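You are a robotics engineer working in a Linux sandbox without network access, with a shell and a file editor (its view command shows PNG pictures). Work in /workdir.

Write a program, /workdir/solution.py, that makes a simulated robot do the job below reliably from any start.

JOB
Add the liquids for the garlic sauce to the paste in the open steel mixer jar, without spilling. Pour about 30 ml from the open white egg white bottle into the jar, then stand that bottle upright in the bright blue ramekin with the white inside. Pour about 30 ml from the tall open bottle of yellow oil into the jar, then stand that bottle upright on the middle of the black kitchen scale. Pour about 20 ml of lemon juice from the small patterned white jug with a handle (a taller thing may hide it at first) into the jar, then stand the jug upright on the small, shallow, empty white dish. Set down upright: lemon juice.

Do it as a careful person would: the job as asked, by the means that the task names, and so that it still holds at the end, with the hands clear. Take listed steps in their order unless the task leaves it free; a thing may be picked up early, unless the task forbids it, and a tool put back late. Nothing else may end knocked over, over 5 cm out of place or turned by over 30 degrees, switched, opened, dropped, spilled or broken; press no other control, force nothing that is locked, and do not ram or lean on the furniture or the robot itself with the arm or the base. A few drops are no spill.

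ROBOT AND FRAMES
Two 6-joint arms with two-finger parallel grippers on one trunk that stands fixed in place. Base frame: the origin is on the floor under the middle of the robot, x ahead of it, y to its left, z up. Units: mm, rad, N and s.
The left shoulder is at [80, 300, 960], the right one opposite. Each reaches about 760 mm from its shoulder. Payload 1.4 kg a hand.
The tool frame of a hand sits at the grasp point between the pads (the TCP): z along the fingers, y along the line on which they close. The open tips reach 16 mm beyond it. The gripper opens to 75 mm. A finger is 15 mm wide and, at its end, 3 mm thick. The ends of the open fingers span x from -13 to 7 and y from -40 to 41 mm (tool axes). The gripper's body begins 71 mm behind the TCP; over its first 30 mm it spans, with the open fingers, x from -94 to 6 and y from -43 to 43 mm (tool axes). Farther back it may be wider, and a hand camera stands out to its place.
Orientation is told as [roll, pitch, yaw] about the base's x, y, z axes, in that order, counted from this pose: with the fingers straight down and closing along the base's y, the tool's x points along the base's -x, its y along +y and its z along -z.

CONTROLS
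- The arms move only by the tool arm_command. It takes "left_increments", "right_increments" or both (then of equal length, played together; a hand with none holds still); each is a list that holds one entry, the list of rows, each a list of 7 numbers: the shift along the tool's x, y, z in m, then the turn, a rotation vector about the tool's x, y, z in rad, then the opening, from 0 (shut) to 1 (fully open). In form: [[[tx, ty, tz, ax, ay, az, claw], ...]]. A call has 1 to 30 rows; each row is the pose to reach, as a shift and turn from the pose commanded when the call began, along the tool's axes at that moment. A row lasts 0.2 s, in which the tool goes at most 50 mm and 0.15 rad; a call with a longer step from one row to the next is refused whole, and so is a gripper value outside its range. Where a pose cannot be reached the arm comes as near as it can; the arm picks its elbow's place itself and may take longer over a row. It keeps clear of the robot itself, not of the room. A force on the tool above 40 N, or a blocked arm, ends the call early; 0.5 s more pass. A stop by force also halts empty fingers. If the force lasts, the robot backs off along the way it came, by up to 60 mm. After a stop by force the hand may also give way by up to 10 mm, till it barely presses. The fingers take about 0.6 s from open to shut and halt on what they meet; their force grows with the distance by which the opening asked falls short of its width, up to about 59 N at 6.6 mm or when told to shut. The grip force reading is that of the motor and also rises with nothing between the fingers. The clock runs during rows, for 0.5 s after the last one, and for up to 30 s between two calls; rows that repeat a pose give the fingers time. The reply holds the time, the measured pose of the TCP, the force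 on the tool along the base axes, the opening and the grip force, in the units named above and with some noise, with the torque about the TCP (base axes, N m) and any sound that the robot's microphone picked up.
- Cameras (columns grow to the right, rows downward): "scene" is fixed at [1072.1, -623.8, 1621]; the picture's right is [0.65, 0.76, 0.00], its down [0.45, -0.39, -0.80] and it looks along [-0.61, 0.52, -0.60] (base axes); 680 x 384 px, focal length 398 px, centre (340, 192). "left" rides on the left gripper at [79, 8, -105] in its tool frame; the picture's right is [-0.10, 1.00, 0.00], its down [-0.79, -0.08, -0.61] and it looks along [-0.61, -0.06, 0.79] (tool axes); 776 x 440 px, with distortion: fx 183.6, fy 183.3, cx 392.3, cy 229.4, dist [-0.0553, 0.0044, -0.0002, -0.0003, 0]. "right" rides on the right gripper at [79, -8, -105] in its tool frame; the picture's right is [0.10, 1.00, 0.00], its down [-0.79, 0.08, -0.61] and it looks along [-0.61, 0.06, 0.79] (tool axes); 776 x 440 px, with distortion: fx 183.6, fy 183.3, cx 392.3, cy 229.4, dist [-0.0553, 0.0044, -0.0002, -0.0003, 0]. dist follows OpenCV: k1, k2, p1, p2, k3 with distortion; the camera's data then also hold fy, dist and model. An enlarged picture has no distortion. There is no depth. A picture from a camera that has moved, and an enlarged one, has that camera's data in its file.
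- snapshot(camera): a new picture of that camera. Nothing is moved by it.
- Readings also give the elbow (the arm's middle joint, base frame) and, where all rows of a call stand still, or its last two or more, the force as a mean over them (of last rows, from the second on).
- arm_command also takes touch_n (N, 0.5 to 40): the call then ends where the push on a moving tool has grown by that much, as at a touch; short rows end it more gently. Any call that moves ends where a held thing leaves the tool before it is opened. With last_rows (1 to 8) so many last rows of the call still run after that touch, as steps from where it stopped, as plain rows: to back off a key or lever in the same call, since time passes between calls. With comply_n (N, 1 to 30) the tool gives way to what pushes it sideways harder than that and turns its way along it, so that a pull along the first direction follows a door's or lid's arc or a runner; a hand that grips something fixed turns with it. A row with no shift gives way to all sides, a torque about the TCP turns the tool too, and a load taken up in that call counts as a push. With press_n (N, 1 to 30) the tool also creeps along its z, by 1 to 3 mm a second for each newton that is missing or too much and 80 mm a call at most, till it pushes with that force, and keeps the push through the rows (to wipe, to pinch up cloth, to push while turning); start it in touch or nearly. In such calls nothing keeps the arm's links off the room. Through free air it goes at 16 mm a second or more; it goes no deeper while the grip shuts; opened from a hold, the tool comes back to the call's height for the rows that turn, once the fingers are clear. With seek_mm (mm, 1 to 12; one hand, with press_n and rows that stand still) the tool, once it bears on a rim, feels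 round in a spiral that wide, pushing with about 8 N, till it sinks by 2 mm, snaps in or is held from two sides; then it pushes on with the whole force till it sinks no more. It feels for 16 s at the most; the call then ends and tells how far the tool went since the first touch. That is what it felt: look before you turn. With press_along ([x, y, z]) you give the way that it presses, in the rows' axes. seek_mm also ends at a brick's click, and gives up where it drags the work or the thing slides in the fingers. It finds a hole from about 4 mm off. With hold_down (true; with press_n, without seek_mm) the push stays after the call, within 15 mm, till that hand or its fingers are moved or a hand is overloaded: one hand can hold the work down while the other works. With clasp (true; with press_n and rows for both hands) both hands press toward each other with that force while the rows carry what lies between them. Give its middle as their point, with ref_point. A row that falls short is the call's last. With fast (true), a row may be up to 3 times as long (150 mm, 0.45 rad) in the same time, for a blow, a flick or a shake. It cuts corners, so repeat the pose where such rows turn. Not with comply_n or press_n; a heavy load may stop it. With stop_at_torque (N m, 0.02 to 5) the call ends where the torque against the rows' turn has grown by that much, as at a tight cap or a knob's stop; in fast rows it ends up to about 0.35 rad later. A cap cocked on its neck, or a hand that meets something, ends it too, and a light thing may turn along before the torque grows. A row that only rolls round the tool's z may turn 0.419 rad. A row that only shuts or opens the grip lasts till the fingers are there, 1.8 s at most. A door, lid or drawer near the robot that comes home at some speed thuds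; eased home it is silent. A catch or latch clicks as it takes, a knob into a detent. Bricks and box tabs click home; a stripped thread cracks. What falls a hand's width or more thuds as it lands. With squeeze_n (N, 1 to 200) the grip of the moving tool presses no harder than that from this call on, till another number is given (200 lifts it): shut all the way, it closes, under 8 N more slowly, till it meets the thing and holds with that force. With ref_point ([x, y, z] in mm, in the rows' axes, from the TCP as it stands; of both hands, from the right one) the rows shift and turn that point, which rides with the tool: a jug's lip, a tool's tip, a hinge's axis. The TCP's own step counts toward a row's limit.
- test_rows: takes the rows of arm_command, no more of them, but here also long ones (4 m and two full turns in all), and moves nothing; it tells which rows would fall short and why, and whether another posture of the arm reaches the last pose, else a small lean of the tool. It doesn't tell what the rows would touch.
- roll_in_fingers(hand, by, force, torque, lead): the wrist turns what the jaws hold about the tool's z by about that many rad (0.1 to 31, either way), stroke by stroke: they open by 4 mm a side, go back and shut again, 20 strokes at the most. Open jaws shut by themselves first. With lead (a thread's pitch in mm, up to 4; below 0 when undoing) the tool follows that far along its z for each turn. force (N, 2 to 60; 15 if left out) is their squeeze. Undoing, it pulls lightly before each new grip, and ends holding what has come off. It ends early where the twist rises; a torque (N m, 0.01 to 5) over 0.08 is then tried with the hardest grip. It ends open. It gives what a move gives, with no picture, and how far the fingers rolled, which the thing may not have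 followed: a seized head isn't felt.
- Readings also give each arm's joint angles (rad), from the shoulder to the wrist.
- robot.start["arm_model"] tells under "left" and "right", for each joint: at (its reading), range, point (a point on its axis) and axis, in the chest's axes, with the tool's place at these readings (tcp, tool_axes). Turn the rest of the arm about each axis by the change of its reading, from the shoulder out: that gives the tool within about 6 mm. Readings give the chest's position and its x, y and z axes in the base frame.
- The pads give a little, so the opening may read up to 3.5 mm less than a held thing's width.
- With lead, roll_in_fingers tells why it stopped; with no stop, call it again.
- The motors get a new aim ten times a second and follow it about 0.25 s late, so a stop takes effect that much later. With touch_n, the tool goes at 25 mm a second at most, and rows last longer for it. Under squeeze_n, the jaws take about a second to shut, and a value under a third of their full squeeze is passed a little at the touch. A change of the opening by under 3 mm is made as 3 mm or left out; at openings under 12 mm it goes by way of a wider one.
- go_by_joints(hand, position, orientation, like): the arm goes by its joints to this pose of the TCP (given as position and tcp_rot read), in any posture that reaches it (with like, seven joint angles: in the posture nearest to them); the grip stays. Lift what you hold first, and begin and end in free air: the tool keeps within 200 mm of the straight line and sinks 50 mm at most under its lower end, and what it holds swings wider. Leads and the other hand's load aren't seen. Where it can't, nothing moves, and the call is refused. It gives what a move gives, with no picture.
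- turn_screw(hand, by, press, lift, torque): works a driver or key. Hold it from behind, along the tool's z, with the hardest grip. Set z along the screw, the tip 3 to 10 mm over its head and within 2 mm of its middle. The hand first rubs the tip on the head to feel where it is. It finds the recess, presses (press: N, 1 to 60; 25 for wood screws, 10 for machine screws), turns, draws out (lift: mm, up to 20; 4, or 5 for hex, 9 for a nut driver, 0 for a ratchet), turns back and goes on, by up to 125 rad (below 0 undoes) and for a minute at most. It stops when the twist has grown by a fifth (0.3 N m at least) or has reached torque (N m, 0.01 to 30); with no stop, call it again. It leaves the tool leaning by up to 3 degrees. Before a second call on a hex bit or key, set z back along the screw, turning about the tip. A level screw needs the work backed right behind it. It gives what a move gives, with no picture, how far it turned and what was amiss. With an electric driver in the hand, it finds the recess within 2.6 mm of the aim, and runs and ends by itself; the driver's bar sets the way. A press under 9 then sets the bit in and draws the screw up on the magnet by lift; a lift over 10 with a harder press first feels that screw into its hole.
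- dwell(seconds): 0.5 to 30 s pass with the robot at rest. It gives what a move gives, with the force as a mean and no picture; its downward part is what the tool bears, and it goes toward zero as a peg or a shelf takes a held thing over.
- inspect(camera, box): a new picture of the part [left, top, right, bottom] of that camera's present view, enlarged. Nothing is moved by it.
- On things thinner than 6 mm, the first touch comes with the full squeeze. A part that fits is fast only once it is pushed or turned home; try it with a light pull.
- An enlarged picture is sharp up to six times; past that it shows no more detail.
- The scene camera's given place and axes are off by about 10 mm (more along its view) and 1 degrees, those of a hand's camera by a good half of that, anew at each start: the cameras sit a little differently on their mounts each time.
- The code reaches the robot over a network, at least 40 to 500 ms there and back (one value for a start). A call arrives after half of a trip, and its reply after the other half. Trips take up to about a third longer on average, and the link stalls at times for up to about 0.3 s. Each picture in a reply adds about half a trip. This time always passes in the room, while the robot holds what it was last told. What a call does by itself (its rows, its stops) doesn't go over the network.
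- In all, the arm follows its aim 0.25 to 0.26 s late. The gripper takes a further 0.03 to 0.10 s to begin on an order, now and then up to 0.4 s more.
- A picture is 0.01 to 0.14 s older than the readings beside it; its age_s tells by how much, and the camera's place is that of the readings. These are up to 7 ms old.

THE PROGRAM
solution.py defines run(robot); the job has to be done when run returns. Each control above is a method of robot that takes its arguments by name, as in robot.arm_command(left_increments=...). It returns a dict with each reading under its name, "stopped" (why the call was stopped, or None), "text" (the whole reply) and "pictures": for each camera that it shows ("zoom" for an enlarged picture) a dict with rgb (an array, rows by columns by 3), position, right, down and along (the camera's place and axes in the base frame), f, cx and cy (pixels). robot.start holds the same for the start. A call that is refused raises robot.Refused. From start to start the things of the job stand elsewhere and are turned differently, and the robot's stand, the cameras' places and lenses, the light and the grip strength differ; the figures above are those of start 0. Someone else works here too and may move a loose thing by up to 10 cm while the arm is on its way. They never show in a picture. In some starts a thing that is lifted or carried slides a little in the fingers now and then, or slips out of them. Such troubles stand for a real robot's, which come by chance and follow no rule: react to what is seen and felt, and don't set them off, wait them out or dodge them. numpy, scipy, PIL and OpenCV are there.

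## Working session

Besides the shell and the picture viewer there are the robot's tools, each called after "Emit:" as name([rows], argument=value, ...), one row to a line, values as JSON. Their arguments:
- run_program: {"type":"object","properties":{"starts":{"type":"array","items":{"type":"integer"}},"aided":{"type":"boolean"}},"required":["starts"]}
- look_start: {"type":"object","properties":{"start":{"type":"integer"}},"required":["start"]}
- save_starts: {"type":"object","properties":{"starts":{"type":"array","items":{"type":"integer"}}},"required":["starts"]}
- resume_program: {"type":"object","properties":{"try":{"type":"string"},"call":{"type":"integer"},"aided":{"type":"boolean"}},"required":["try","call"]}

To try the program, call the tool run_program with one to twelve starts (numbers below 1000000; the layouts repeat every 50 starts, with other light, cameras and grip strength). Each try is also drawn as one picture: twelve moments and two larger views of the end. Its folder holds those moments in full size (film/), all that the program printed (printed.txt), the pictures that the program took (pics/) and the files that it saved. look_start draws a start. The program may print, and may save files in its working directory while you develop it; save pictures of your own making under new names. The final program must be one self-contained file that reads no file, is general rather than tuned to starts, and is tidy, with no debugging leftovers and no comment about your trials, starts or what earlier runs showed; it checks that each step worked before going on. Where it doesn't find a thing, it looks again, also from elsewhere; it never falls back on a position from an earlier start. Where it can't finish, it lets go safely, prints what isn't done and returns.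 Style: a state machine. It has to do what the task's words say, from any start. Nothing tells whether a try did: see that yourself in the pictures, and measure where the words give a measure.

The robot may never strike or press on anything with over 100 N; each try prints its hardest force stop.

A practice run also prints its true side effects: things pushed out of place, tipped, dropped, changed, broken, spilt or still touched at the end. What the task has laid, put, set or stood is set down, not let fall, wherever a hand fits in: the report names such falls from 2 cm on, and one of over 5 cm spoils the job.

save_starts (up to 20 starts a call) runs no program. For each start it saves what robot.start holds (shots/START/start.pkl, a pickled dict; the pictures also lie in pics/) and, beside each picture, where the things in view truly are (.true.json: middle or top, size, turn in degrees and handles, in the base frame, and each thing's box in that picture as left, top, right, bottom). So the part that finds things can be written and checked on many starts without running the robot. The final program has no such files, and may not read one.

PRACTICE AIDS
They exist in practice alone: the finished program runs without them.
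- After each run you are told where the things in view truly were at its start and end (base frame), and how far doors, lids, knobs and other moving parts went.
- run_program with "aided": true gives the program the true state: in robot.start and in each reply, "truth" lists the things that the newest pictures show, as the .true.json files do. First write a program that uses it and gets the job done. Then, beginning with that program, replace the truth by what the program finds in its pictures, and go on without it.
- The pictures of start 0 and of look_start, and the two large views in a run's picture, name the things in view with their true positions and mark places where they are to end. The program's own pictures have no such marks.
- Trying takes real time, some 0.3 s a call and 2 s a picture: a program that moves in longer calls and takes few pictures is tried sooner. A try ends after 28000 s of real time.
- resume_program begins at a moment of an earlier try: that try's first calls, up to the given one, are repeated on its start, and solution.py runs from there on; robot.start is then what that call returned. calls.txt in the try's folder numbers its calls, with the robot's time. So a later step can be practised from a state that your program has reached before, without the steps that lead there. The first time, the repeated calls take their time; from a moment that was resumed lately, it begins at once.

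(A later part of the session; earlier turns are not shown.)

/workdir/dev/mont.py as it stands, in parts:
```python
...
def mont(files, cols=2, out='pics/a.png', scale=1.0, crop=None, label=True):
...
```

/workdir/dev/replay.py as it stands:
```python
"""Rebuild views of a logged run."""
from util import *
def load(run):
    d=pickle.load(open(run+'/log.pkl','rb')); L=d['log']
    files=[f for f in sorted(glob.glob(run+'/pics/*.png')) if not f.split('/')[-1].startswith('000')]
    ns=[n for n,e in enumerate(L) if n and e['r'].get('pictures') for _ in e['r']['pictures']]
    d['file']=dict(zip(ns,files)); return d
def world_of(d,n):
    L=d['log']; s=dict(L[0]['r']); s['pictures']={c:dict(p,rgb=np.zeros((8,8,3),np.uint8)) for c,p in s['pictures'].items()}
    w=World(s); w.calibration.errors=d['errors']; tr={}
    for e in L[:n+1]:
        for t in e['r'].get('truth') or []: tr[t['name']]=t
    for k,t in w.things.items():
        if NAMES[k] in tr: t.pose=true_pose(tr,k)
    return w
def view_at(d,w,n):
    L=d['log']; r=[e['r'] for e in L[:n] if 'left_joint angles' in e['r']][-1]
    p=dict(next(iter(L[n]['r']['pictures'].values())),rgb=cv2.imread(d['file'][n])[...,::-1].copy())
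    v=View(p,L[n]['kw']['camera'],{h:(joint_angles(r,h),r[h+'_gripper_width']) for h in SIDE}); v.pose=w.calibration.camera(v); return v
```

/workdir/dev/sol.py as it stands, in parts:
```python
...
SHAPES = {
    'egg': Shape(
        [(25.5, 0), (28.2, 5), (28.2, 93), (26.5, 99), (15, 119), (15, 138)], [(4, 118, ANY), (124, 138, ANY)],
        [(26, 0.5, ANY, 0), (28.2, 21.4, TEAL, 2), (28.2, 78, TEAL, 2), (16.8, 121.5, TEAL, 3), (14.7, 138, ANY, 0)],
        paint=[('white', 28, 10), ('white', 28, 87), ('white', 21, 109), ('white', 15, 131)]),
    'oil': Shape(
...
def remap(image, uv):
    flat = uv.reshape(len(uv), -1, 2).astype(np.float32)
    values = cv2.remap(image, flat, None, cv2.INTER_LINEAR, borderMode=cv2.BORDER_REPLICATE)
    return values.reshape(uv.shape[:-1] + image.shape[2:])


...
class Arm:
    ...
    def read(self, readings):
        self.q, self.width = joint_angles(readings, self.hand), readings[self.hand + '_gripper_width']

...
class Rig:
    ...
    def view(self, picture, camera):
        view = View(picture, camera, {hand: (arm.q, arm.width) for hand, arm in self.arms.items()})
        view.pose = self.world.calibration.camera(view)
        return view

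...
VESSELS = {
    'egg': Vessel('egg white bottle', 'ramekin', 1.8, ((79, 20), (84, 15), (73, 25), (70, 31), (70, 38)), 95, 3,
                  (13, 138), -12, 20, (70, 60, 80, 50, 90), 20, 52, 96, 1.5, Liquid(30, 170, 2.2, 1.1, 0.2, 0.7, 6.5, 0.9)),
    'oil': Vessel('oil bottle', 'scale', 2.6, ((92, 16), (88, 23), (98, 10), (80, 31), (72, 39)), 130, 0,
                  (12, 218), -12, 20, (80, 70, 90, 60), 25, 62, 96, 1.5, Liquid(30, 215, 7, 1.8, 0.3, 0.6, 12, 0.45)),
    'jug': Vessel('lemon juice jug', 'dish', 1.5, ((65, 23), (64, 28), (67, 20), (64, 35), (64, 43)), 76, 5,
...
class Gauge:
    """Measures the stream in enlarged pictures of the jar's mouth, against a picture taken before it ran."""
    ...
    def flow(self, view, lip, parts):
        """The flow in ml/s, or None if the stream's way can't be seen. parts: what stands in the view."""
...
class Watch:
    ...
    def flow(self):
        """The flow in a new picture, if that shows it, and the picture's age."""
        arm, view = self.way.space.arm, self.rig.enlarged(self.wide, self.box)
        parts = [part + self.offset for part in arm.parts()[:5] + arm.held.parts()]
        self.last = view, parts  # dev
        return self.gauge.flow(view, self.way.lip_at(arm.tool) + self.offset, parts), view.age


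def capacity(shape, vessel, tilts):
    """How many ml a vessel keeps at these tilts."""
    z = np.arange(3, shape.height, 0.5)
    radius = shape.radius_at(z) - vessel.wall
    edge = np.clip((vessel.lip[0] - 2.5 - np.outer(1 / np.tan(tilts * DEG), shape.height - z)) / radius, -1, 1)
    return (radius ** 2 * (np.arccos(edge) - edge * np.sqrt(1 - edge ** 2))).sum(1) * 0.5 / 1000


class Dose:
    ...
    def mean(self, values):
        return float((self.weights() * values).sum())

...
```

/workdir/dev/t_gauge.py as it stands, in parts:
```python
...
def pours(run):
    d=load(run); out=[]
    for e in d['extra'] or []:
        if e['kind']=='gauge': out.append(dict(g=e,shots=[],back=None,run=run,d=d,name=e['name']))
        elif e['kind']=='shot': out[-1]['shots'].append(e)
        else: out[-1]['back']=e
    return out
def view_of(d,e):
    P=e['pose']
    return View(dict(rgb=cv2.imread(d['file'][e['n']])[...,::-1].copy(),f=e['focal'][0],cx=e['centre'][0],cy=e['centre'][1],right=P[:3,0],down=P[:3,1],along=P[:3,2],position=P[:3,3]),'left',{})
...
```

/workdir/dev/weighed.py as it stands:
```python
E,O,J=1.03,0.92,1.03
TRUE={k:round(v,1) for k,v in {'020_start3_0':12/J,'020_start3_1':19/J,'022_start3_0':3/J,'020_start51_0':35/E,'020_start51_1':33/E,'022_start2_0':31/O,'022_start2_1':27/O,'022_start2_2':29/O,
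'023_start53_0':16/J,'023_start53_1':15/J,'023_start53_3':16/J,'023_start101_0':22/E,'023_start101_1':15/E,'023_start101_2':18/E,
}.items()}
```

View /workdir/pics/a.png

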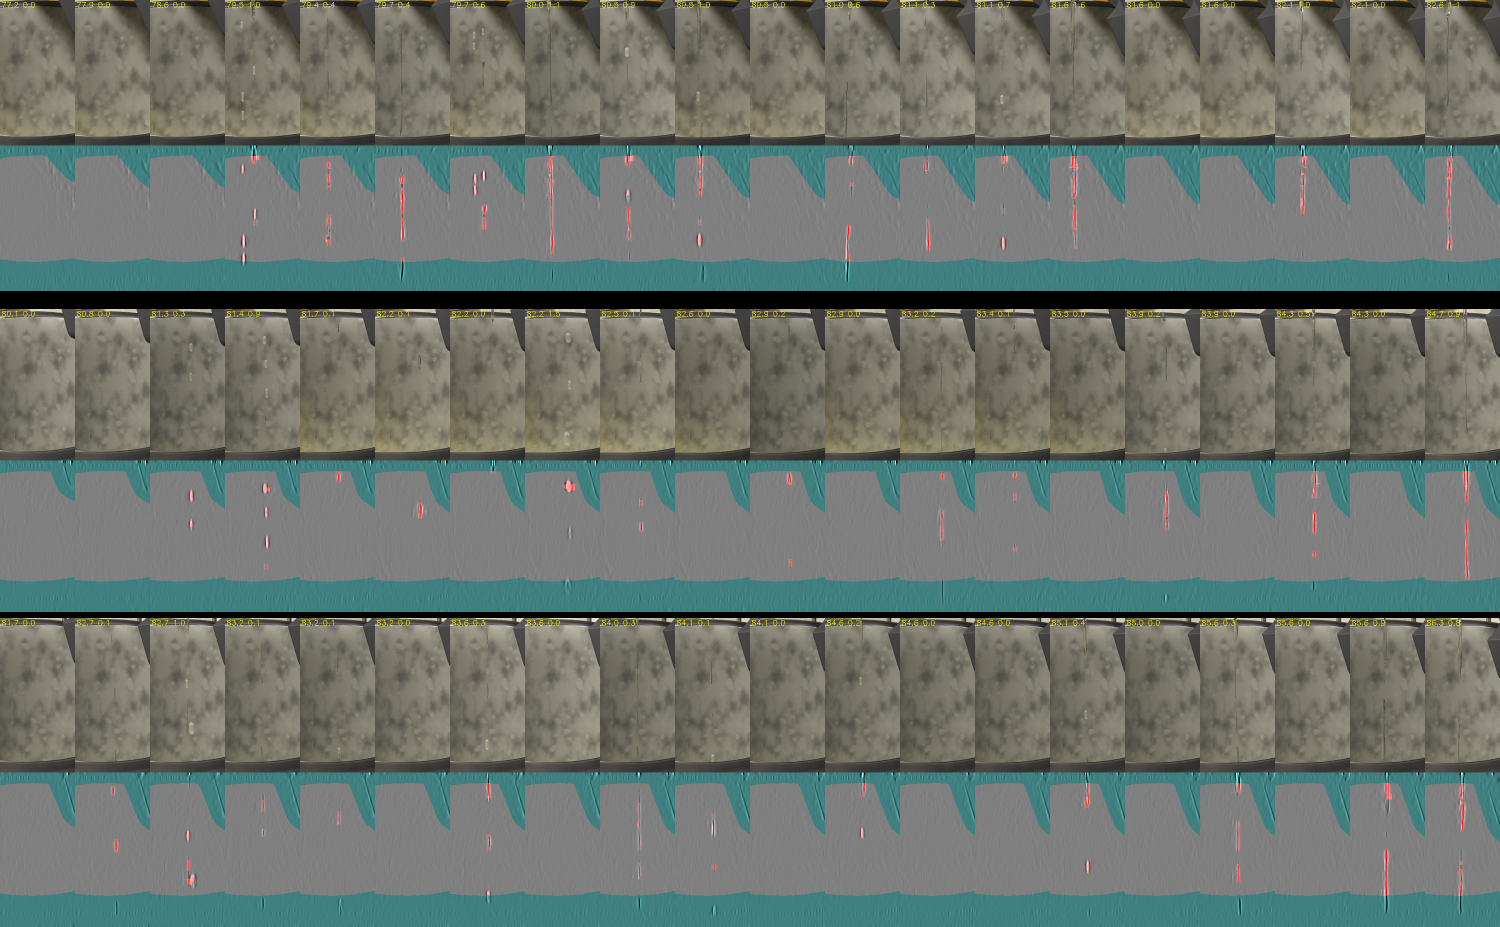

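```bash
cd /workdir/dev; python3 - <<'E'
from t_gauge import *
P=pours('../runs/023_start101'); L=P[0]['d']['log']
for p in P:
    print('---')
    for e in p['shots']:
        t=[x for x in L[e['n']]['r'].get('truth') or [] if x['name']==NAMES['egg']]
        if t and e['tilt']>76: print(e['n'],round(e['tilt'],2),e['q']/DEG,{k:v for k,v in t[0].items() if k not in('name','box','boxes')})
print([x for x in L[P[0]['g']['n']-1]['r']['truth'] if x['name']==NAMES['egg']])
for p in P:
    print(np.array([[e['tilt'],*(e['q']/DEG)] for e in p['shots']])[[-20,-15,-10,-5,-1]])
E
grep -E "pour |SLID|held|first|closed" ../runs/023_start101/notes.txt | cut -c1-130
```

```text
---
123 77.19 [ 37.41  26.41  65.78  36.5  125.02 -65.32] {'centre': [547.0, -95.0, 1116.0], 'size': [56.0, 56.0, 138.0], 'yaw': -33.0, 'tilt': 77, 'foot_top_z': [1069.0, 1163.0]}
125 77.9 [ 37.59  26.53  66.    36.38 125.48 -65.78] {'centre': [547.0, -95.0, 1117.0], 'size': [56.0, 56.0, 138.0], 'yaw': -31.0, 'tilt': 78, 'foot_top_z': [1071.0, 1163.0]}
127 78.62 [ 37.7   26.41  66.29  35.58 125.99 -66.58] {'centre': [548.0, -94.0, 1119.0], 'size': [56.0, 56.0, 138.0], 'yaw': -30.0, 'tilt': 79, 'foot_top_z': [1073.0, 1164.0]}
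129 79.46 [ 37.82  26.41  66.98  35.01 126.51 -67.21] {'centre': [548.0, -95.0, 1116.0], 'size': [56.0, 56.0, 138.0], 'yaw': -28.0, 'tilt': 79, 'foot_top_z': [1072.0, 1161.0]}
131 79.35 [ 37.82  26.41  66.98  34.89 126.39 -67.21] {'centre': [548.0, -95.0, 1116.0], 'size': [56.0, 56.0, 138.0], 'yaw': -28.0, 'tilt': 79, 'foot_top_z': [1072.0, 1161.0]}
133 79.72 [ 37.87  26.41  67.21  34.61 126.68 -67.49] {'centre': [548.0, -94.0, 1117.0], 'size': [56.0, 56.0, 138.0], 'yaw': -27.0, 'tilt': 80, 'foot_top_z': [1073.0, 1161.0]}
135 79.72 [ 37.87  26.41  67.21  34.61 126.68 -67.49] {'centre': [548.0, -94.0, 1117.0], 'size': [56.0, 56.0, 138.0], 'yaw': -27.0, 'tilt': 80, 'foot_top_z': [1073.0, 1161.0]}
137 80.04 [ 37.87  26.41  67.61  34.09 126.91 -67.78] {'centre': [548.0, -94.0, 1116.0], 'size': [56.0, 56.0, 138.0], 'yaw': -26.0, 'tilt': 80, 'foot_top_z': [1072.0, 1160.0]}
139 80.51 [ 37.99  26.41  67.72  33.92 127.2  -68.18] {'centre': [548.0, -94.0, 1117.0], 'size': [56.0, 56.0, 138.0], 'yaw': -25.0, 'tilt': 81, 'foot_top_z': [1073.0, 1160.0]}
141 80.51 [ 37.99  26.41  67.72  33.92 127.2  -68.18] {'centre': [548.0, -94.0, 1116.0], 'size': [56.0, 56.0, 138.0], 'yaw': -25.0, 'tilt': 81, 'foot_top_z': [1073.0, 1160.0]}
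143 80.53 [ 37.99  26.41  67.78  33.92 127.2  -68.18] {'centre': [548.0, -94.0, 1116.0], 'size': [56.0, 56.0, 138.0], 'yaw': -25.0, 'tilt': 81, 'foot_top_z': [1073.0, 1160.0]}
145 80.99 [ 38.1   26.41  67.78  33.69 127.43 -68.7 ] {'centre': [548.0, -94.0, 1117.0], 'size': [56.0, 56.0, 138.0], 'yaw': -23.0, 'tilt': 81, 'foot_top_z': [1074.0, 1160.0]}
147 81.13 [ 38.1   26.3   68.3   33.4  127.43 -68.81] {'centre': [548.0, -94.0, 1115.0], 'size': [56.0, 56.0, 138.0], 'yaw': -23.0, 'tilt': 81, 'foot_top_z': [1072.0, 1158.0]}
149 81.13 [ 38.1   26.3   68.3   33.4  127.43 -68.81] {'centre': [548.0, -94.0, 1115.0], 'size': [56.0, 56.0, 138.0], 'yaw': -23.0, 'tilt': 81, 'foot_top_z': [1073.0, 1158.0]}
151 81.59 [ 38.22  26.3   68.53  33.12 127.71 -69.21] {'centre': [548.0, -94.0, 1116.0], 'size': [56.0, 56.0, 138.0], 'yaw': -21.0, 'tilt': 82, 'foot_top_z': [1073.0, 1158.0]}
153 81.59 [ 38.22  26.3   68.53  33.12 127.71 -69.21] {'centre': [548.0, -94.0, 1116.0], 'size': [56.0, 56.0, 138.0], 'yaw': -21.0, 'tilt': 82, 'foot_top_z': [1073.0, 1158.0]}
155 81.59 [ 38.22  26.3   68.53  33.12 127.71 -69.21] {'centre': [548.0, -94.0, 1116.0], 'size': [56.0, 56.0, 138.0], 'yaw': -21.0, 'tilt': 82, 'foot_top_z': [1073.0, 1158.0]}
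157 82.1 [ 38.27  26.3   68.7   32.89 128.   -69.67] {'centre': [547.0, -94.0, 1116.0], 'size': [56.0, 56.0, 138.0], 'yaw': -19.0, 'tilt': 82, 'foot_top_z': [1074.0, 1157.0]}
159 82.1 [ 38.27  26.3   68.7   32.89 128.   -69.67] {'centre': [547.0, -94.0, 1116.0], 'size': [56.0, 56.0, 138.0], 'yaw': -19.0, 'tilt': 82, 'foot_top_z': [1074.0, 1157.0]}
161 82.63 [ 38.39  26.3   68.7   32.89 128.8  -69.79] {'centre': [547.0, -95.0, 1117.0], 'size': [56.0, 56.0, 138.0], 'yaw': -18.0, 'tilt': 83, 'foot_top_z': [1076.0, 1158.0]}
---
246 77.07 [ 37.01  19.08  79.41  21.31 122.78 -68.12] {'centre': [543.0, -100.0, 1127.0], 'size': [56.0, 56.0, 138.0], 'yaw': -55.0, 'tilt': 77, 'foot_top_z': [1082.0, 1171.0]}
248 77.87 [ 37.18  19.08  79.98  20.51 123.42 -68.81] {'centre': [543.0, -99.0, 1125.0], 'size': [56.0, 56.0, 138.0], 'yaw': -54.0, 'tilt': 78, 'foot_top_z': [1082.0, 1169.0]}
250 78.64 [ 37.41  19.08  79.98  20.28 123.99 -69.5 ] {'centre': [542.0, -99.0, 1128.0], 'size': [56.0, 56.0, 138.0], 'yaw': -54.0, 'tilt': 79, 'foot_top_z': [1085.0, 1170.0]}
252 79.52 [ 37.47  19.08  79.98  20.28 124.62 -70.19] {'centre': [542.0, -100.0, 1129.0], 'size': [56.0, 56.0, 138.0], 'yaw': -52.0, 'tilt': 79, 'foot_top_z': [1087.0, 1171.0]}
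254 80.05 [ 37.59  19.08  80.39  19.19 125.02 -70.87] {'centre': [543.0, -100.0, 1130.0], 'size': [56.0, 56.0, 138.0], 'yaw': -54.0, 'tilt': 80, 'foot_top_z': [1089.0, 1171.0]}
256 80.76 [ 37.59  19.02  80.67  19.02 125.08 -71.62] {'centre': [543.0, -100.0, 1129.0], 'size': [56.0, 56.0, 138.0], 'yaw': -50.0, 'tilt': 81, 'foot_top_z': [1088.0, 1169.0]}
258 81.29 [ 37.7   19.08  81.02  18.79 125.59 -71.91] {'centre': [542.0, -100.0, 1128.0], 'size': [56.0, 56.0, 138.0], 'yaw': -49.0, 'tilt': 81, 'foot_top_z': [1088.0, 1168.0]}
260 81.37 [ 37.82  19.08  81.07  18.28 125.82 -72.08] {'centre': [542.0, -100.0, 1129.0], 'size': [56.0, 56.0, 138.0], 'yaw': -51.0, 'tilt': 81, 'foot_top_z': [1090.0, 1169.0]}
262 81.69 [ 37.87  19.08  81.07  18.28 126.11 -72.31] {'centre': [542.0, -100.0, 1130.0], 'size': [56.0, 56.0, 138.0], 'yaw': -50.0, 'tilt': 82, 'foot_top_z': [1090.0, 1169.0]}
264 82.24 [ 37.87  19.08  81.47  17.99 126.11 -72.88] {'centre': [542.0, -100.0, 1128.0], 'size': [56.0, 56.0, 138.0], 'yaw': -46.0, 'tilt': 82, 'foot_top_z': [1090.0, 1167.0]}
266 82.24 [ 37.87  19.08  81.47  17.99 126.11 -72.88] {'centre': [542.0, -99.0, 1128.0], 'size': [56.0, 56.0, 138.0], 'yaw': -46.0, 'tilt': 82, 'foot_top_z': [1089.0, 1167.0]}
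268 82.24 [ 37.87  19.08  81.47  17.99 126.11 -72.88] {'centre': [542.0, -99.0, 1128.0], 'size': [56.0, 56.0, 138.0], 'yaw': -46.0, 'tilt': 82, 'foot_top_z': [1089.0, 1167.0]}
270 82.51 [ 37.87  19.08  81.47  17.7  126.28 -73.22] {'centre': [542.0, -100.0, 1129.0], 'size': [56.0, 56.0, 138.0], 'yaw': -47.0, 'tilt': 82, 'foot_top_z': [1091.0, 1168.0]}
272 82.55 [ 37.87  19.08  81.59  17.7  126.28 -73.22] {'centre': [542.0, -100.0, 1129.0], 'size': [56.0, 56.0, 138.0], 'yaw': -47.0, 'tilt': 82, 'foot_top_z': [1091.0, 1168.0]}
274 82.91 [ 37.87  19.08  81.47  17.7  126.62 -73.51] {'centre': [542.0, -100.0, 1130.0], 'size': [56.0, 56.0, 138.0], 'yaw': -45.0, 'tilt': 83, 'foot_top_z': [1092.0, 1168.0]}
276 82.91 [ 37.99  19.08  81.47  17.7  126.62 -73.51] {'centre': [542.0, -100.0, 1130.0], 'size': [56.0, 56.0, 138.0], 'yaw': -45.0, 'tilt': 83, 'foot_top_z': [1092.0, 1168.0]}
278 83.23 [ 37.99  19.08  81.47  17.7  126.8  -73.8 ] {'centre': [542.0, -100.0, 1130.0], 'size': [56.0, 56.0, 138.0], 'yaw': -43.0, 'tilt': 83, 'foot_top_z': [1092.0, 1168.0]}
280 83.42 [ 37.99  19.08  81.7   16.9  126.91 -74.2 ] {'centre': [543.0, -100.0, 1131.0], 'size': [56.0, 56.0, 138.0], 'yaw': -46.0, 'tilt': 83, 'foot_top_z': [1094.0, 1169.0]}
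282 83.46 [ 38.1   19.19  81.7   16.9  126.91 -74.2 ] {'centre': [543.0, -100.0, 1131.0], 'size': [56.0, 56.0, 138.0], 'yaw': -46.0, 'tilt': 83, 'foot_top_z': [1094.0, 1169.0]}
284 83.87 [ 38.22  19.08  82.22  16.62 127.2  -74.48] {'centre': [542.0, -100.0, 1130.0], 'size': [56.0, 56.0, 138.0], 'yaw': -44.0, 'tilt': 84, 'foot_top_z': [1093.0, 1167.0]}
286 83.87 [ 38.22  19.08  82.22  16.62 127.2  -74.48] {'centre': [542.0, -100.0, 1130.0], 'size': [56.0, 56.0, 138.0], 'yaw': -44.0, 'tilt': 84, 'foot_top_z': [1093.0, 1167.0]}
288 84.27 [ 38.22  19.08  82.22  16.62 127.43 -74.83] {'centre': [542.0, -100.0, 1130.0], 'size': [56.0, 56.0, 138.0], 'yaw': -41.0, 'tilt': 84, 'foot_top_z': [1094.0, 1167.0]}
290 84.27 [ 38.22  19.08  82.22  16.62 127.43 -74.83] {'centre': [542.0, -100.0, 1130.0], 'size': [56.0, 56.0, 138.0], 'yaw': -41.0, 'tilt': 84, 'foot_top_z': [1094.0, 1167.0]}
292 84.74 [ 38.27  19.19  82.22  16.62 127.71 -75.17] {'centre': [541.0, -100.0, 1131.0], 'size': [56.0, 56.0, 138.0], 'yaw': -39.0, 'tilt': 85, 'foot_top_z': [1095.0, 1167.0]}
---
381 76.08 [ 36.61  18.91  80.1   21.03 121.41 -67.61] {'centre': [543.0, -95.0, 1123.0], 'size': [56.0, 56.0, 138.0], 'yaw': -51.0, 'tilt': 77, 'foot_top_z': [1078.0, 1168.0]}
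383 76.99 [ 36.78  18.91  80.1   21.03 122.1  -68.3 ] {'centre': [542.0, -96.0, 1124.0], 'size': [56.0, 56.0, 138.0], 'yaw': -50.0, 'tilt': 78, 'foot_top_z': [1080.0, 1168.0]}
385 77.87 [ 37.01  18.91  80.67  20.   122.38 -69.33] {'centre': [542.0, -96.0, 1124.0], 'size': [56.0, 56.0, 138.0], 'yaw': -48.0, 'tilt': 79, 'foot_top_z': [1080.0, 1167.0]}
387 78.8 [ 37.01  18.91  80.67  20.   123.01 -70.07] {'centre': [542.0, -96.0, 1125.0], 'size': [56.0, 56.0, 138.0], 'yaw': -46.0, 'tilt': 80, 'foot_top_z': [1083.0, 1167.0]}
389 79.01 [ 37.18  18.91  81.02  19.48 123.42 -70.19] {'centre': [542.0, -96.0, 1125.0], 'size': [56.0, 56.0, 138.0], 'yaw': -47.0, 'tilt': 80, 'foot_top_z': [1083.0, 1167.0]}
391 80.27 [ 37.41  18.91  81.3   19.19 124.1  -71.28] {'centre': [541.0, -96.0, 1125.0], 'size': [56.0, 56.0, 138.0], 'yaw': -43.0, 'tilt': 81, 'foot_top_z': [1085.0, 1166.0]}
393 80.63 [ 37.41  18.91  81.99  18.22 124.1  -71.79] {'centre': [542.0, -96.0, 1124.0], 'size': [56.0, 56.0, 138.0], 'yaw': -43.0, 'tilt': 81, 'foot_top_z': [1084.0, 1164.0]}
395 81.3 [ 37.47  18.91  82.1   17.82 124.5  -72.48] {'centre': [542.0, -95.0, 1125.0], 'size': [56.0, 56.0, 138.0], 'yaw': -41.0, 'tilt': 82, 'foot_top_z': [1086.0, 1164.0]}
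397 81.69 [ 37.7   18.91  82.1   17.59 124.9  -72.82] {'centre': [542.0, -95.0, 1126.0], 'size': [56.0, 56.0, 138.0], 'yaw': -40.0, 'tilt': 83, 'foot_top_z': [1087.0, 1164.0]}
399 82.74 [ 37.82  19.02  82.22  17.42 125.31 -73.8 ] {'centre': [542.0, -95.0, 1127.0], 'size': [56.0, 56.0, 138.0], 'yaw': -36.0, 'tilt': 84, 'foot_top_z': [1089.0, 1164.0]}
401 82.7 [ 37.82  19.02  82.22  17.3  125.31 -73.8 ] {'centre': [542.0, -95.0, 1126.0], 'size': [56.0, 56.0, 138.0], 'yaw': -36.0, 'tilt': 84, 'foot_top_z': [1089.0, 1164.0]}
403 83.16 [ 37.82  19.02  82.28  17.19 125.59 -74.2 ] {'centre': [542.0, -96.0, 1127.0], 'size': [56.0, 56.0, 138.0], 'yaw': -34.0, 'tilt': 84, 'foot_top_z': [1090.0, 1164.0]}
405 83.16 [ 37.82  19.02  82.28  17.19 125.59 -74.2 ] {'centre': [542.0, -96.0, 1127.0], 'size': [56.0, 56.0, 138.0], 'yaw': -34.0, 'tilt': 84, 'foot_top_z': [1090.0, 1164.0]}
407 83.16 [ 37.82  19.02  82.28  17.19 125.59 -74.2 ] {'centre': [542.0, -96.0, 1127.0], 'size': [56.0, 56.0, 138.0], 'yaw': -34.0, 'tilt': 84, 'foot_top_z': [1089.0, 1164.0]}
409 83.6 [ 37.87  19.08  82.28  17.19 125.99 -74.48] {'centre': [541.0, -95.0, 1127.0], 'size': [56.0, 56.0, 138.0], 'yaw': -31.0, 'tilt': 84, 'foot_top_z': [1090.0, 1164.0]}
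411 83.6 [ 37.87  19.08  82.28  17.19 125.99 -74.48] {'centre': [541.0, -95.0, 1127.0], 'size': [56.0, 56.0, 138.0], 'yaw': -31.0, 'tilt': 84, 'foot_top_z': [1090.0, 1164.0]}
413 84.05 [ 37.99  19.08  82.62  16.67 125.88 -75.11] {'centre': [542.0, -95.0, 1127.0], 'size': [56.0, 56.0, 138.0], 'yaw': -28.0, 'tilt': 85, 'foot_top_z': [1091.0, 1163.0]}
415 84.1 [ 37.99  19.08  82.68  16.5  125.99 -75.17] {'centre': [542.0, -95.0, 1126.0], 'size': [56.0, 56.0, 138.0], 'yaw': -29.0, 'tilt': 85, 'foot_top_z': [1090.0, 1162.0]}
417 84.1 [ 37.87  19.08  82.79  16.39 125.99 -75.17] {'centre': [542.0, -95.0, 1126.0], 'size': [56.0, 56.0, 138.0], 'yaw': -29.0, 'tilt': 85, 'foot_top_z': [1090.0, 1162.0]}
419 84.62 [ 38.1   19.08  82.79  16.39 126.39 -75.57] {'centre': [541.0, -95.0, 1127.0], 'size': [56.0, 56.0, 138.0], 'yaw': -25.0, 'tilt': 86, 'foot_top_z': [1091.0, 1162.0]}
421 84.62 [ 38.1   19.08  82.79  16.39 126.39 -75.57] {'centre': [541.0, -95.0, 1127.0], 'size': [56.0, 56.0, 138.0], 'yaw': -25.0, 'tilt': 86, 'foot_top_z': [1091.0, 1162.0]}
423 84.62 [ 38.1   19.08  82.79  16.39 126.39 -75.57] {'centre': [541.0, -95.0, 1127.0], 'size': [56.0, 56.0, 138.0], 'yaw': -25.0, 'tilt': 86, 'foot_top_z': [1091.0, 1162.0]}
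425 85.07 [ 38.1   19.08  82.91  16.21 126.68 -75.97] {'centre': [541.0, -95.0, 1127.0], 'size': [56.0, 56.0, 138.0], 'yaw': -22.0, 'tilt': 86, 'foot_top_z': [1092.0, 1162.0]}
427 85.03 [ 38.1   19.08  82.91  16.1  126.68 -75.97] {'centre': [541.0, -95.0, 1127.0], 'size': [56.0, 56.0, 138.0], 'yaw': -22.0, 'tilt': 86, 'foot_top_z': [1092.0, 1162.0]}
429 85.61 [ 38.1   19.19  82.91  15.93 127.02 -76.49] {'centre': [542.0, -96.0, 1128.0], 'size': [56.0, 56.0, 138.0], 'yaw': -20.0, 'tilt': 86, 'foot_top_z': [1094.0, 1163.0]}
431 85.61 [ 38.1   19.19  82.91  15.93 127.02 -76.49] {'centre': [542.0, -96.0, 1128.0], 'size': [56.0, 56.0, 138.0], 'yaw': -20.0, 'tilt': 86, 'foot_top_z': [1094.0, 1163.0]}
433 85.61 [ 38.22  19.19  82.91  15.93 127.02 -76.49] {'centre': [542.0, -95.0, 1128.0], 'size': [56.0, 56.0, 138.0], 'yaw': -19.0, 'tilt': 86, 'foot_top_z': [1094.0, 1162.0]}
435 86.26 [ 38.22  19.19  83.48  15.18 127.02 -77.29] {'centre': [542.0, -95.0, 1127.0], 'size': [56.0, 56.0, 138.0], 'yaw': -14.0, 'tilt': 87, 'foot_top_z': [1093.0, 1160.0]}
[{'name': 'egg white bottle', 'centre': [543.0, -91.0, 1140.0], 'size': [56.0, 56.0, 138.0], 'yaw': -56.0, 'tilt': 55, 'foot_top_z': [1074.0, 1206.0]}]
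[[ 77.19  37.41  26.41  65.78  36.5  125.02 -65.32]
 [ 79.72  37.87  26.41  67.21  34.61 126.68 -67.49]
 [ 80.53  37.99  26.41  67.78  33.92 127.2  -68.18]
 [ 81.59  38.22  26.3   68.53  33.12 127.71 -69.21]
 [ 82.63  38.39  26.3   68.7   32.89 128.8  -69.79]]
[[ 80.05  37.59  19.08  80.39  19.19 125.02 -70.87]
 [ 82.24  37.87  19.08  81.47  17.99 126.11 -72.88]
 [ 82.91  37.87  19.08  81.47  17.7  126.62 -73.51]
 [ 83.87  38.22  19.08  82.22  16.62 127.2  -74.48]
 [ 84.74  38.27  19.19  82.22  16.62 127.71 -75.17]]
[[ 81.69  37.7   18.91  82.1   17.59 124.9  -72.82]
 [ 83.16  37.82  19.02  82.28  17.19 125.59 -74.2 ]
 [ 84.1   37.87  19.08  82.79  16.39 125.99 -75.17]
 [ 85.03  38.1   19.08  82.91  16.1  126.68 -75.97]
 [ 86.26  38.22  19.19  83.48  15.18 127.02 -77.29]]
 39 closed 53.80
 40 first 0.52 0.96 [-1.7 -0.2  0.4 -1.   2.   0. ]
 42 held 0.59 0.65 0.94 [ 2.   2.4  0.8  1.2 -1.   0. ] 1.89 53.80
 48 held 0.59 0.65 0.94 [ 2.   2.4  0.8  1.1 -1.   0. ] 1.89 53.80
 54 held 0.36 0.60 0.94 [ 6.4 -0.1 -0.7 -0.2 -4.7  0. ] 2.01 53.60
 54 SLID [ 0.4  0.2 80.8]
 83 closed 53.60
 84 first 0.59 0.91 [-0.3  0.8 -0.1  0.3  0.5 -0. ]
 86 held 0.63 0.64 0.95 [-0.5  0.1 -0.1  0.   0.2  0. ] 1.53 53.60
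 91 pour 18.19 106.40 0 20 aside 70.00
 98 held 0.65 0.66 0.95 [-0.8 -0.8 -0.3 -0.4  0.5 -0. ] 2.00 53.60
100 held 0.37 0.63 0.97 [ 6.6  0.8 -3.3  3.2 -5.8 -0. ] 1.13 53.60
100 SLID [-0.8 -2.8 83.3]
103 STATE pour 134.90
171 held 0.65 0.65 0.97 [ 0.   0.1 -0.1  0.1 -0.  -0. ] 1.67 53.60
177 held 0.36 0.60 0.97 [ 3.2  0.4 -2.7  0.1 -3.9  0. ] 1.77 53.60
177 SLID [-0.2 -0.2 86.1]
206 closed 53.60
207 first 0.58 0.92 [-0.3 -0.  -0.1 -0.1  0.5  0. ]
209 held 0.64 0.64 0.95 [-0.6  0.  -0.2  0.   0.3  0. ] 1.36 53.60
214 pour 18.36 106.40 0 20 aside 70.00
221 held 0.65 0.66 0.96 [-1.  -0.9 -0.4 -0.4  0.6  0. ] 1.20 53.60
223 held 0.61 0.64 0.98 [ 1.5 -2.2 -2.8  0.9 -0.9  0. ] 1.33 53.60
226 STATE pour 243.30
302 held 0.66 0.68 0.98 [ 0.2  0.8 -3.9  0.8 -0.3  0. ] 1.60 53.60
311 held 0.41 0.60 0.97 [ 1.   0.8 -3.8  0.6 -1.  -0. ] 1.74 53.60
311 SLID [-0.3 -2.4 84. ]
343 closed 53.60
344 first 0.60 0.92 [-0.1 -0.5 -0.  -0.4  0.3  0. ]
346 held 0.64 0.64 0.95 [-0.5  0.2 -0.1  0.1  0.2 -0. ] 1.32 53.60
351 pour 18.38 106.56 0 20 aside 70.00
358 held 0.66 0.67 0.95 [-0.9 -0.8 -0.3 -0.4  0.5 -0. ] 1.33 53.60
360 held 0.60 0.61 0.95 [-0.6 -0.6  0.3 -0.4  0.6 -0. ] 1.10 53.60
363 STATE pour 361.60
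445 held 0.28 0.69 0.99 [ 3.7  4.1 -5.7  2.9 -2.7 -0. ] 1.58 53.60
445 SLID [-0.5 -2.3 85.9]
454 held 0.61 0.62 0.99 [ 0.5  0.2  0.1  0.1 -0.5  0. ] 1.38 53.60
```

```bash
cd /workdir/dev; cat ../runs/019_start1/printed.txt ../runs/019_start1/notes.txt 2>/dev/null | cut -c1-120 | tail -48 | awk 'NR%2==0'; python3 - <<'E'
from t_gauge import *
for r in ['020_start51','023_start101','022_start2','020_start3','023_start53']:
    try: P=pours('../runs/'+r)
    except Exception as e: print(r,e); continue
    L=P[0]['d']['log']
    for p in P:
        df=[t['tilt']-e['tilt'] for e in p['shots'][-16:] for t in L[e['n']]['r'].get('truth') or [] if t['name']==NAMES[p['name']] and 'tilt' in t]
        if p['shots']: print(r,p['name'],'end',round(p['shots'][-1]['tilt'],1),'true-mine',np.mean(df).round(2) if df else None,len(df),'dt',np.median(np.diff([e['t'] for e in p['shots']])).round(1))
for k in VESSELS:
    t=np.arange(60,93,2.); print(k,dict(zip(t.astype(int).tolist(),capacity(SHAPES[k],VESSELS[k],t).round().astype(int).tolist())))
ims=[cv2.imread(f) for r in ('020_start51','020_start3') for f in sorted(glob.glob(f'../runs/{r}/w*.png'))]
print(len(ims)); mont(ims,6,'../pics/a.png')
E
```

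```text
  0 STATE survey 0.00
 20 find oil 2.22 [0.44 0.31 0.19 0.47 0.62 0.57 0.55 0.33 0.42 0.52 0.61 0.50 0.55 0.62]
 20 find ramekin 2.40 [0.29 0.65 0.79 0.34 0.43 0.56 0.49 0.73 0.76 0.63 0.70 0.41]
 20 find dish 3.58 [0.64 0.70 0.74 0.76 0.80 0.70 0.74 0.74 0.72]
   vs truth: shift [6.6 1.7] egg[-0.5  3. ] oil[0. 0.] jug[ 0.4 -1.2]-0d jar[0.1 0.3]-1d ramekin[0.4 1.3] dish[-0.7 -0. 
 20 STATE approach 17.10
 22 sight egg 0.59 1.00 [ 0.8 -0.6  6.5 -0.1  0.  -0. ]
 25 sight egg 0.59 0.94 [ 0.3 -1.3 -1.3 -0.   0.4 -0. ]
 31 held 0.67 0.85 [ 0.7 -0.2  0.7 -0.2 -0.2 -0. ] 2.23 53.90
 33 held 0.58 0.84 [ 0.1  0.5 -0.   0.2 -0.  -0. ] 2.42 53.90
 33 STATE set_down 67.00
 37 at [ 0.2  0.3  1.5 -0.  -0.2 -0.1]
 38 STATE release 72.70
 46 sight egg 0.58 0.99 [ 0.4  1.3  0.3 -0.3 -0.2 -0. ]
 49 sight egg 0.60 0.74 [-1.3 -1.5 -0.6 -0.2  0.2  0. ]
 53 held 0.64 0.85 [-1.8 -0.3 -1.1 -0.3  1.  -0. ] 2.26 53.60
 53 pour 18.53 121.14 0 20 aside 70.00
 56 sight jar 0.62 0.48 [ 0.9  1.1  2.7  0.  -0.3 -2.1]
 58 held 0.65 0.86 [ 0.5  0.6 -0.   0.6 -0.6 -0. ] 1.70 53.60
100 STATE carry_to_goal 125.00
102 sight scale 0.98 0.35 [-0.4 -0.9 -0.6 -0.3 -0.  -0.1]
104 over [-0.4  0.3  7.1  0.1 -0.2  0. ]
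106 down [ 1.1 -0.7  1.2 -0.3 -0.6 -0.1] [-0.   0.3  0.2  0.2 -0.2  0.1]
109 sight egg 0.63 0.83 [ 3.8 -2.1  1.4 -0.3 -0.2  0. ]
020_start51 egg end 83.4 true-mine 0.37 16 dt 0.9
020_start51 egg end 87.5 true-mine 0.26 16 dt 0.9
023_start101 egg end 82.6 true-mine 0.17 16 dt 1.2
023_start101 egg end 84.7 true-mine -0.15 16 dt 1.2
023_start101 egg end 86.3 true-mine 0.82 16 dt 1.2
022_start2 oil end 88.7 true-mine 0.11 16 dt 0.9
022_start2 oil end 89.2 true-mine 1.04 16 dt 0.9
022_start2 oil end 90.8 true-mine 0.54 16 dt 1.0
020_start3 jug end 69.3 true-mine 0.4 13 dt 1.1
020_start3 jug end 75.7 true-mine 2.13 16 dt 1.1
023_start53 jug end 70.4 true-mine -0.08 16 dt 1.0
023_start53 jug end 76.5 true-mine -0.69 16 dt 1.0
023_start53 jug end 85.6 true-mine -0.73 16 dt 1.0
egg {60: 230, 62: 226, 64: 222, 66: 217, 68: 212, 70: 205, 72: 196, 74: 186, 76: 172, 78: 157, 80: 141, 82: 125, 84: 108, 86: 91, 88: 75, 90: 60, 92: 45}
oil {60: 444, 62: 443, 64: 441, 66: 437, 68: 432, 70: 426, 72: 418, 74: 406, 76: 392, 78: 371, 80: 342, 82: 304, 84: 261, 86: 216, 88: 171, 90: 127, 92: 86}
jug {60: 76, 62: 71, 64: 65, 66: 59, 68: 54, 70: 48, 72: 43, 74: 38, 76: 33, 78: 28, 80: 23, 82: 19, 84: 15, 86: 11, 88: 8, 90: 5, 92: 3}
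6
```

View /workdir/pics/a.png

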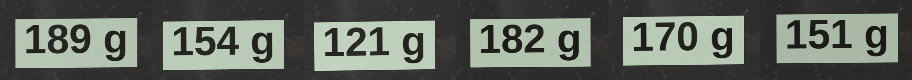

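```bash
cd /workdir/dev; cat > t_feat.py <<'E'
from t_gauge import *
from weighed import TRUE
out={}
for r in sorted({k.rsplit('_',1)[0] for k in TRUE}):
    for k,p in enumerate(pours('../runs/'+r)):
        key=f'{r}_{k}'
        if key not in TRUE: continue
        g=Gauge(view_of(p['d'],p['g']),p['g']['jar'],p['g']['lip'],VESSELS[p['name']].liquid.smear); F=[]
        for e in p['shots']:
            v=view_of(p['d'],e); f=g.flow(v,e['lip'],e['parts'])
            F.append(dict(flow=f,rows=g.rows,wet=g.shown[1].copy(),sharp=g.sharp.astype(np.float16),clear=g.free&g.mouth,rgb=remap(v.rgb,remap(g.pixels,g.cells+g.drift)),fall=g.falls+e['lip'][2]-g.lip[2],**{a:e[a] for a in('tilt','t','began','pause','age','n')}))
        out[key]=dict(name=p['name'],frames=F,dry=remap(g.view.rgb,g.pixels))
pickle.dump(out,open('/tmp/feat.pkl','wb'))
E
python3 t_feat.py; cat > /tmp/t3.py <<'E'
import sys; sys.path.insert(0,'/workdir/dev')
from util import *
from weighed import TRUE
D=pickle.load(open('/tmp/feat.pkl','rb'))
for key,p in D.items():
    F=p['frames']; k=p['name']; T=np.arange(100,30,-.25); C=capacity(SHAPES[k],VESSELS[k],T)*{'egg':.89,'jug':1,'oil':1}[k]
    cap=lambda t: np.interp(-t,-T,C); V0=cap(F[-1]['tilt'])+TRUE[key]
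    first=next(i for i,a in enumerate(F) if (a['flow'] or 0)>0.15); F=F[first-2:]
    print(key,k,TRUE[key]); print('  over',' '.join(f"{V0-cap(a['tilt']):4.0f}" for a in F)); print('  flow',' '.join(f"{a['flow']:4.1f}" for a in F))
    print('  cov ',' '.join(f"{100*a['wet'].any(1).sum()/a['rows']:4.0f}" for a in F))
E
python3 /tmp/t3.py
```

```text
020_start3_0 jug 11.7
  over  -21  -13   -6   -2   -1    1    2    5    8    9   12
  flow  0.0  0.0  1.2  1.2  0.4  2.3  4.5  0.7  2.0  1.5  1.0
  cov     0    0   37   38   30   59   56   34   47   47   45
020_start3_1 jug 18.4
  over  -13   -7   -0    2    4    6    8   12   11   15   15   18
  flow  0.0  0.0  1.4  1.8  0.6  2.0  0.1  0.0  7.9  1.7  1.3  3.6
  cov     0    0   41   65   30   40   13    0   72   50   40   16
020_start51_0 egg 34.0
  over  -25   -9   -2    9   11    8   16   17   15   24   20   27   26   27   28   34
  flow  0.0  0.0  0.3  4.0  1.8  0.4  1.1  3.4  1.0  1.8  1.3  2.0  2.4  1.7  0.7  1.6
  cov     0    0   38  101   76   28   90   90   63   78   80   76   91   65   47  100
020_start51_1 egg 32.0
  over  -14   -7    4    5   10   10   12   15   12   19   20   20   23   24   25   30   27   32
  flow  0.0  0.0  1.0  1.7  1.1  1.4  0.6  1.2  0.5  2.2  0.9  0.8  1.5  0.3  0.6  3.2  1.5  1.8
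  cov     0    0   65  100   64   88   55   82   41  101   71   61  101   43   45   59   68  101
022_start2_0 oil 33.7
  over  -20   -6    5    6    6    5    5    7    7    9   21   21   21   21   21   21   21   21   21   21   32   34
  flow  0.0  0.0  2.3  0.7  1.2  0.5  0.9  0.5  0.2  0.0  0.1  1.1  0.7  0.6  0.3  1.5  0.6  1.0  0.2  0.2  0.2  1.5
  cov     0    0   39   26   50   23   51   23   33    4   20   38   15   34   16   35   27   31   14   13   14   53
022_start2_1 oil 29.3
  over   -9   -4   -0   -0   -0    4    5    4   23   23   23   23   23   23   23   23   23   23   23   23   23   23   23   23   23   29
  flow  0.0  0.0  1.7  0.9  0.1  0.3  0.3  0.1  1.7  3.8  1.3  1.5  0.7  0.4  0.5  0.6  0.8  0.4  0.7  0.4  0.6  0.2  0.2  0.3  0.5  1.4
  cov     0    0   26   27   14   15   15    8    9   48   54   42   27   23   20   34   27   15   19   19   30   10   13   19   30   24
022_start2_2 oil 31.5
  over  -16   -0    0    0    6    6    6    6   12   14   14   14   14   23   24   24   24   24   24   24   24   31   31   31   31   31
  flow  0.0  0.0  0.3  0.0  0.0  0.6  0.5  0.2  0.1  0.2  0.4  0.9  1.3  0.6  0.8  0.9  1.2  0.8  1.1  0.4  0.2  0.8  1.5  1.1  1.2  0.2
  cov     0    0   13    0    1   34   24    7    6   14   21   47   28   15   27   45   36   16   42   26   24   28   49   23   57   16
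022_start3_0 jug 2.9
  over   -1   -1   -1    3
  flow  0.0  0.0  0.7  1.7
  cov     0    0   23   48
023_start101_0 egg 21.4
  over  -13   -8   -2   -3    0    0    2    6    6    6    9   10   10   14   14   14   18   18   21
  flow  0.0  0.0  1.0  0.4  0.4  0.6  1.1  0.9  1.0  0.0  0.6  0.3  0.7  1.6  0.0  0.0  1.0  0.0  1.1
  cov     0    0   58   48   67   49  106   56   63    0   57   49   29   96    0    0   59    0  102
023_start101_1 egg 14.6
  over  -20  -15  -11  -10   -8   -4   -4   -4   -2   -1    1    1    3    5    5    8    8   11   11   15
  flow  0.0  0.0  0.3  0.9  0.1  0.1  0.0  1.5  0.1  0.0  0.2  0.0  0.2  0.1  0.0  0.2  0.0  0.5  0.0  0.9
  cov     0    0   17   35   11   16    3   11   16    0   20    0   37   19    0   33    0   52    0   85
023_start101_2 egg 17.5
  over  -16   -8   -9   -5   -5   -5   -2   -2    1    2    2    6    6    6    9    9   13   13   13   18
  flow  0.0  0.1  1.0  0.1  0.1  0.0  0.3  0.0  0.3  0.1  0.0  0.2  0.0  0.0  0.4  0.0  0.3  0.0  0.9  0.8
  cov     0   23   28   19   12    0   36    0   59   27    0   23    0    0   34    0   55    0   57   73
023_start53_0 jug 15.5
  over  -12   -9   -4   -4   -3   -3   -1   -0    2    1    2    4    4    7    7    7    8    9    9   11   11   13   12   16
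  flow  0.0  0.0  0.3  4.0  0.1  0.6  1.8  0.8  0.4  0.5  1.3  9.3  0.8  1.0  0.0  0.0  0.1  2.9  1.9  1.5  1.1  1.5  0.0  1.6
  cov     0    0   30   44    4   34   68   32   24   27   47  103   37   18    0    0    3   71   75   22   51   39    0   81
023_start53_1 jug 14.6
  over  -10   -7   -4   -3   -3   -0   -0    0    2    2    2    5    5    5    8    8    8   10   10   11   13   13   14   15
  flow  0.0  0.0  0.8  0.5  0.0  0.8  0.0  0.8  0.1  0.8  0.6  1.5  2.1  0.3  0.0  0.0  0.0  0.7  0.0  0.7  0.9  0.4  1.0  0.7
  cov     0    0   37   23    0   35    0   42    7   16   25   37   78   24    0    0    0   37    0   46   29   33   53   61
023_start53_3 jug 15.5
  over   -8   -5   -3   -1   -1    1    2    2    4    4    5    6    6    8    8    9   11   11   12   13   13   15   15   15
  flow  0.0  0.0  0.4  0.2  0.3  0.6  2.5  1.7  0.5  2.4  0.6  1.7  0.3  1.8  0.4  0.0  0.4  0.0  0.3  0.3  0.0  3.5  0.9  0.0
  cov     0    0   31   39   25   19   70   35   64   44   36   34   33   62   28    0   37    0   32   38    0   75   40    0
```

```bash
cd /workdir/dev; python3 - <<'E'
s=open('t_feat.py').read()
s=s.replace("for r in sorted({k.rsplit('_',1)[0] for k in TRUE}):","keys=set(TRUE)|{'021_start10_0','021_start10_1','021_start28_0','021_start28_1','021_start2_0','022_start100_0','023_start5_0','023_start5_1','023_start5_2','021_start10_2','021_start28_2'}\nfor r in sorted({k.rsplit('_',1)[0] for k in keys}):").replace("if key not in TRUE","if key not in keys")
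s=s.replace("wet=g.shown[1].copy(),sharp=g.sharp.astype(np.float16),clear=g.free&g.mouth,rgb=remap(v.rgb,remap(g.pixels,g.cells+g.drift)),","wet=g.shown[1].copy(),")
s=s.replace("dry=remap(g.view.rgb,g.pixels)","g={a:p['g'][a] for a in('t','tilt')},back=p['back']")
open('t_feat.py','w').write(s)
E
python3 t_feat.py; cat > /tmp/t4.py <<'E'
import sys; sys.path.insert(0,'/workdir/dev')
from util import *
from weighed import TRUE
D=pickle.load(open('/tmp/feat.pkl','rb'))
def feat(a,p,v=0.5):
    wet=a['wet'].astype(int); count=np.cumsum(wet,1); run=count-np.maximum.accumulate(count*(1-wet),1)
    s=(np.where(wet,(run*.3)**p-(np.maximum(run-1,0)*.3)**p*(run>1),0)).sum(1)
    return s@(np.maximum(a['fall']+5,5)/50)**v/(a['rows']+15)
if __name__=='__main__':
 for name in VESSELS:
  for p,v in (0,0),(0,.5),(.5,0),(.5,.5),(1,0),(1,.5),(2,.5):
    r=[]
    for key,P in D.items():
        if P['name']==name and TRUE.get(key,0)>5:
            F=P['frames']; first=next(i for i,a in enumerate(F) if (a['flow'] or 0)>0.15)-1
            r.append(TRUE[key]/sum(feat(a,p,v)*(a['t']-b['t']) for a,b in zip(F[first+1:],F[first:])))
    print(name,p,v,np.array(r),np.log(r).std().round(2))
E
python3 /tmp/t4.py
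```

```text
egg 0 0 [3.73 3.23 2.27 3.6  3.49] 0.18
egg 0 0.5 [3.28 2.93 2.12 3.29 3.17] 0.17
egg 0.5 0 [3.25 2.92 2.18 3.55 3.62] 0.18
egg 0.5 0.5 [2.9  2.67 2.07 3.3  3.31] 0.17
egg 1 0 [2.62 2.49 1.96 3.23 3.51] 0.21
egg 1 0.5 [2.37 2.28 1.89 3.06 3.24] 0.2
egg 2 0.5 [1.23 1.38 1.3  1.87 2.44] 0.26
oil 0 0 [6.22 5.46 5.58] 0.06
oil 0 0.5 [5.34 4.6  4.79] 0.06
oil 0.5 0 [5.64 4.56 4.92] 0.09
oil 0.5 0.5 [4.83 3.84 4.23] 0.09
oil 1 0 [4.61 3.43 3.93] 0.12
oil 1 0.5 [3.93 2.9  3.39] 0.12
oil 2 0.5 [1.97 1.25 1.69] 0.19
jug 0 0 [1.87 3.44 1.29 2.06 1.59] 0.33
jug 0 0.5 [1.78 3.48 1.3  2.46 1.85] 0.33
jug 0.5 0 [1.68 2.87 1.16 1.89 1.54] 0.3
jug 0.5 0.5 [1.6  2.87 1.17 2.27 1.78] 0.31
jug 1 0 [1.31 2.01 0.9  1.51 1.26] 0.26
jug 1 0.5 [1.24 1.98 0.91 1.83 1.45] 0.28
jug 2 0.5 [0.54 0.61 0.38 0.88 0.64] 0.27
```

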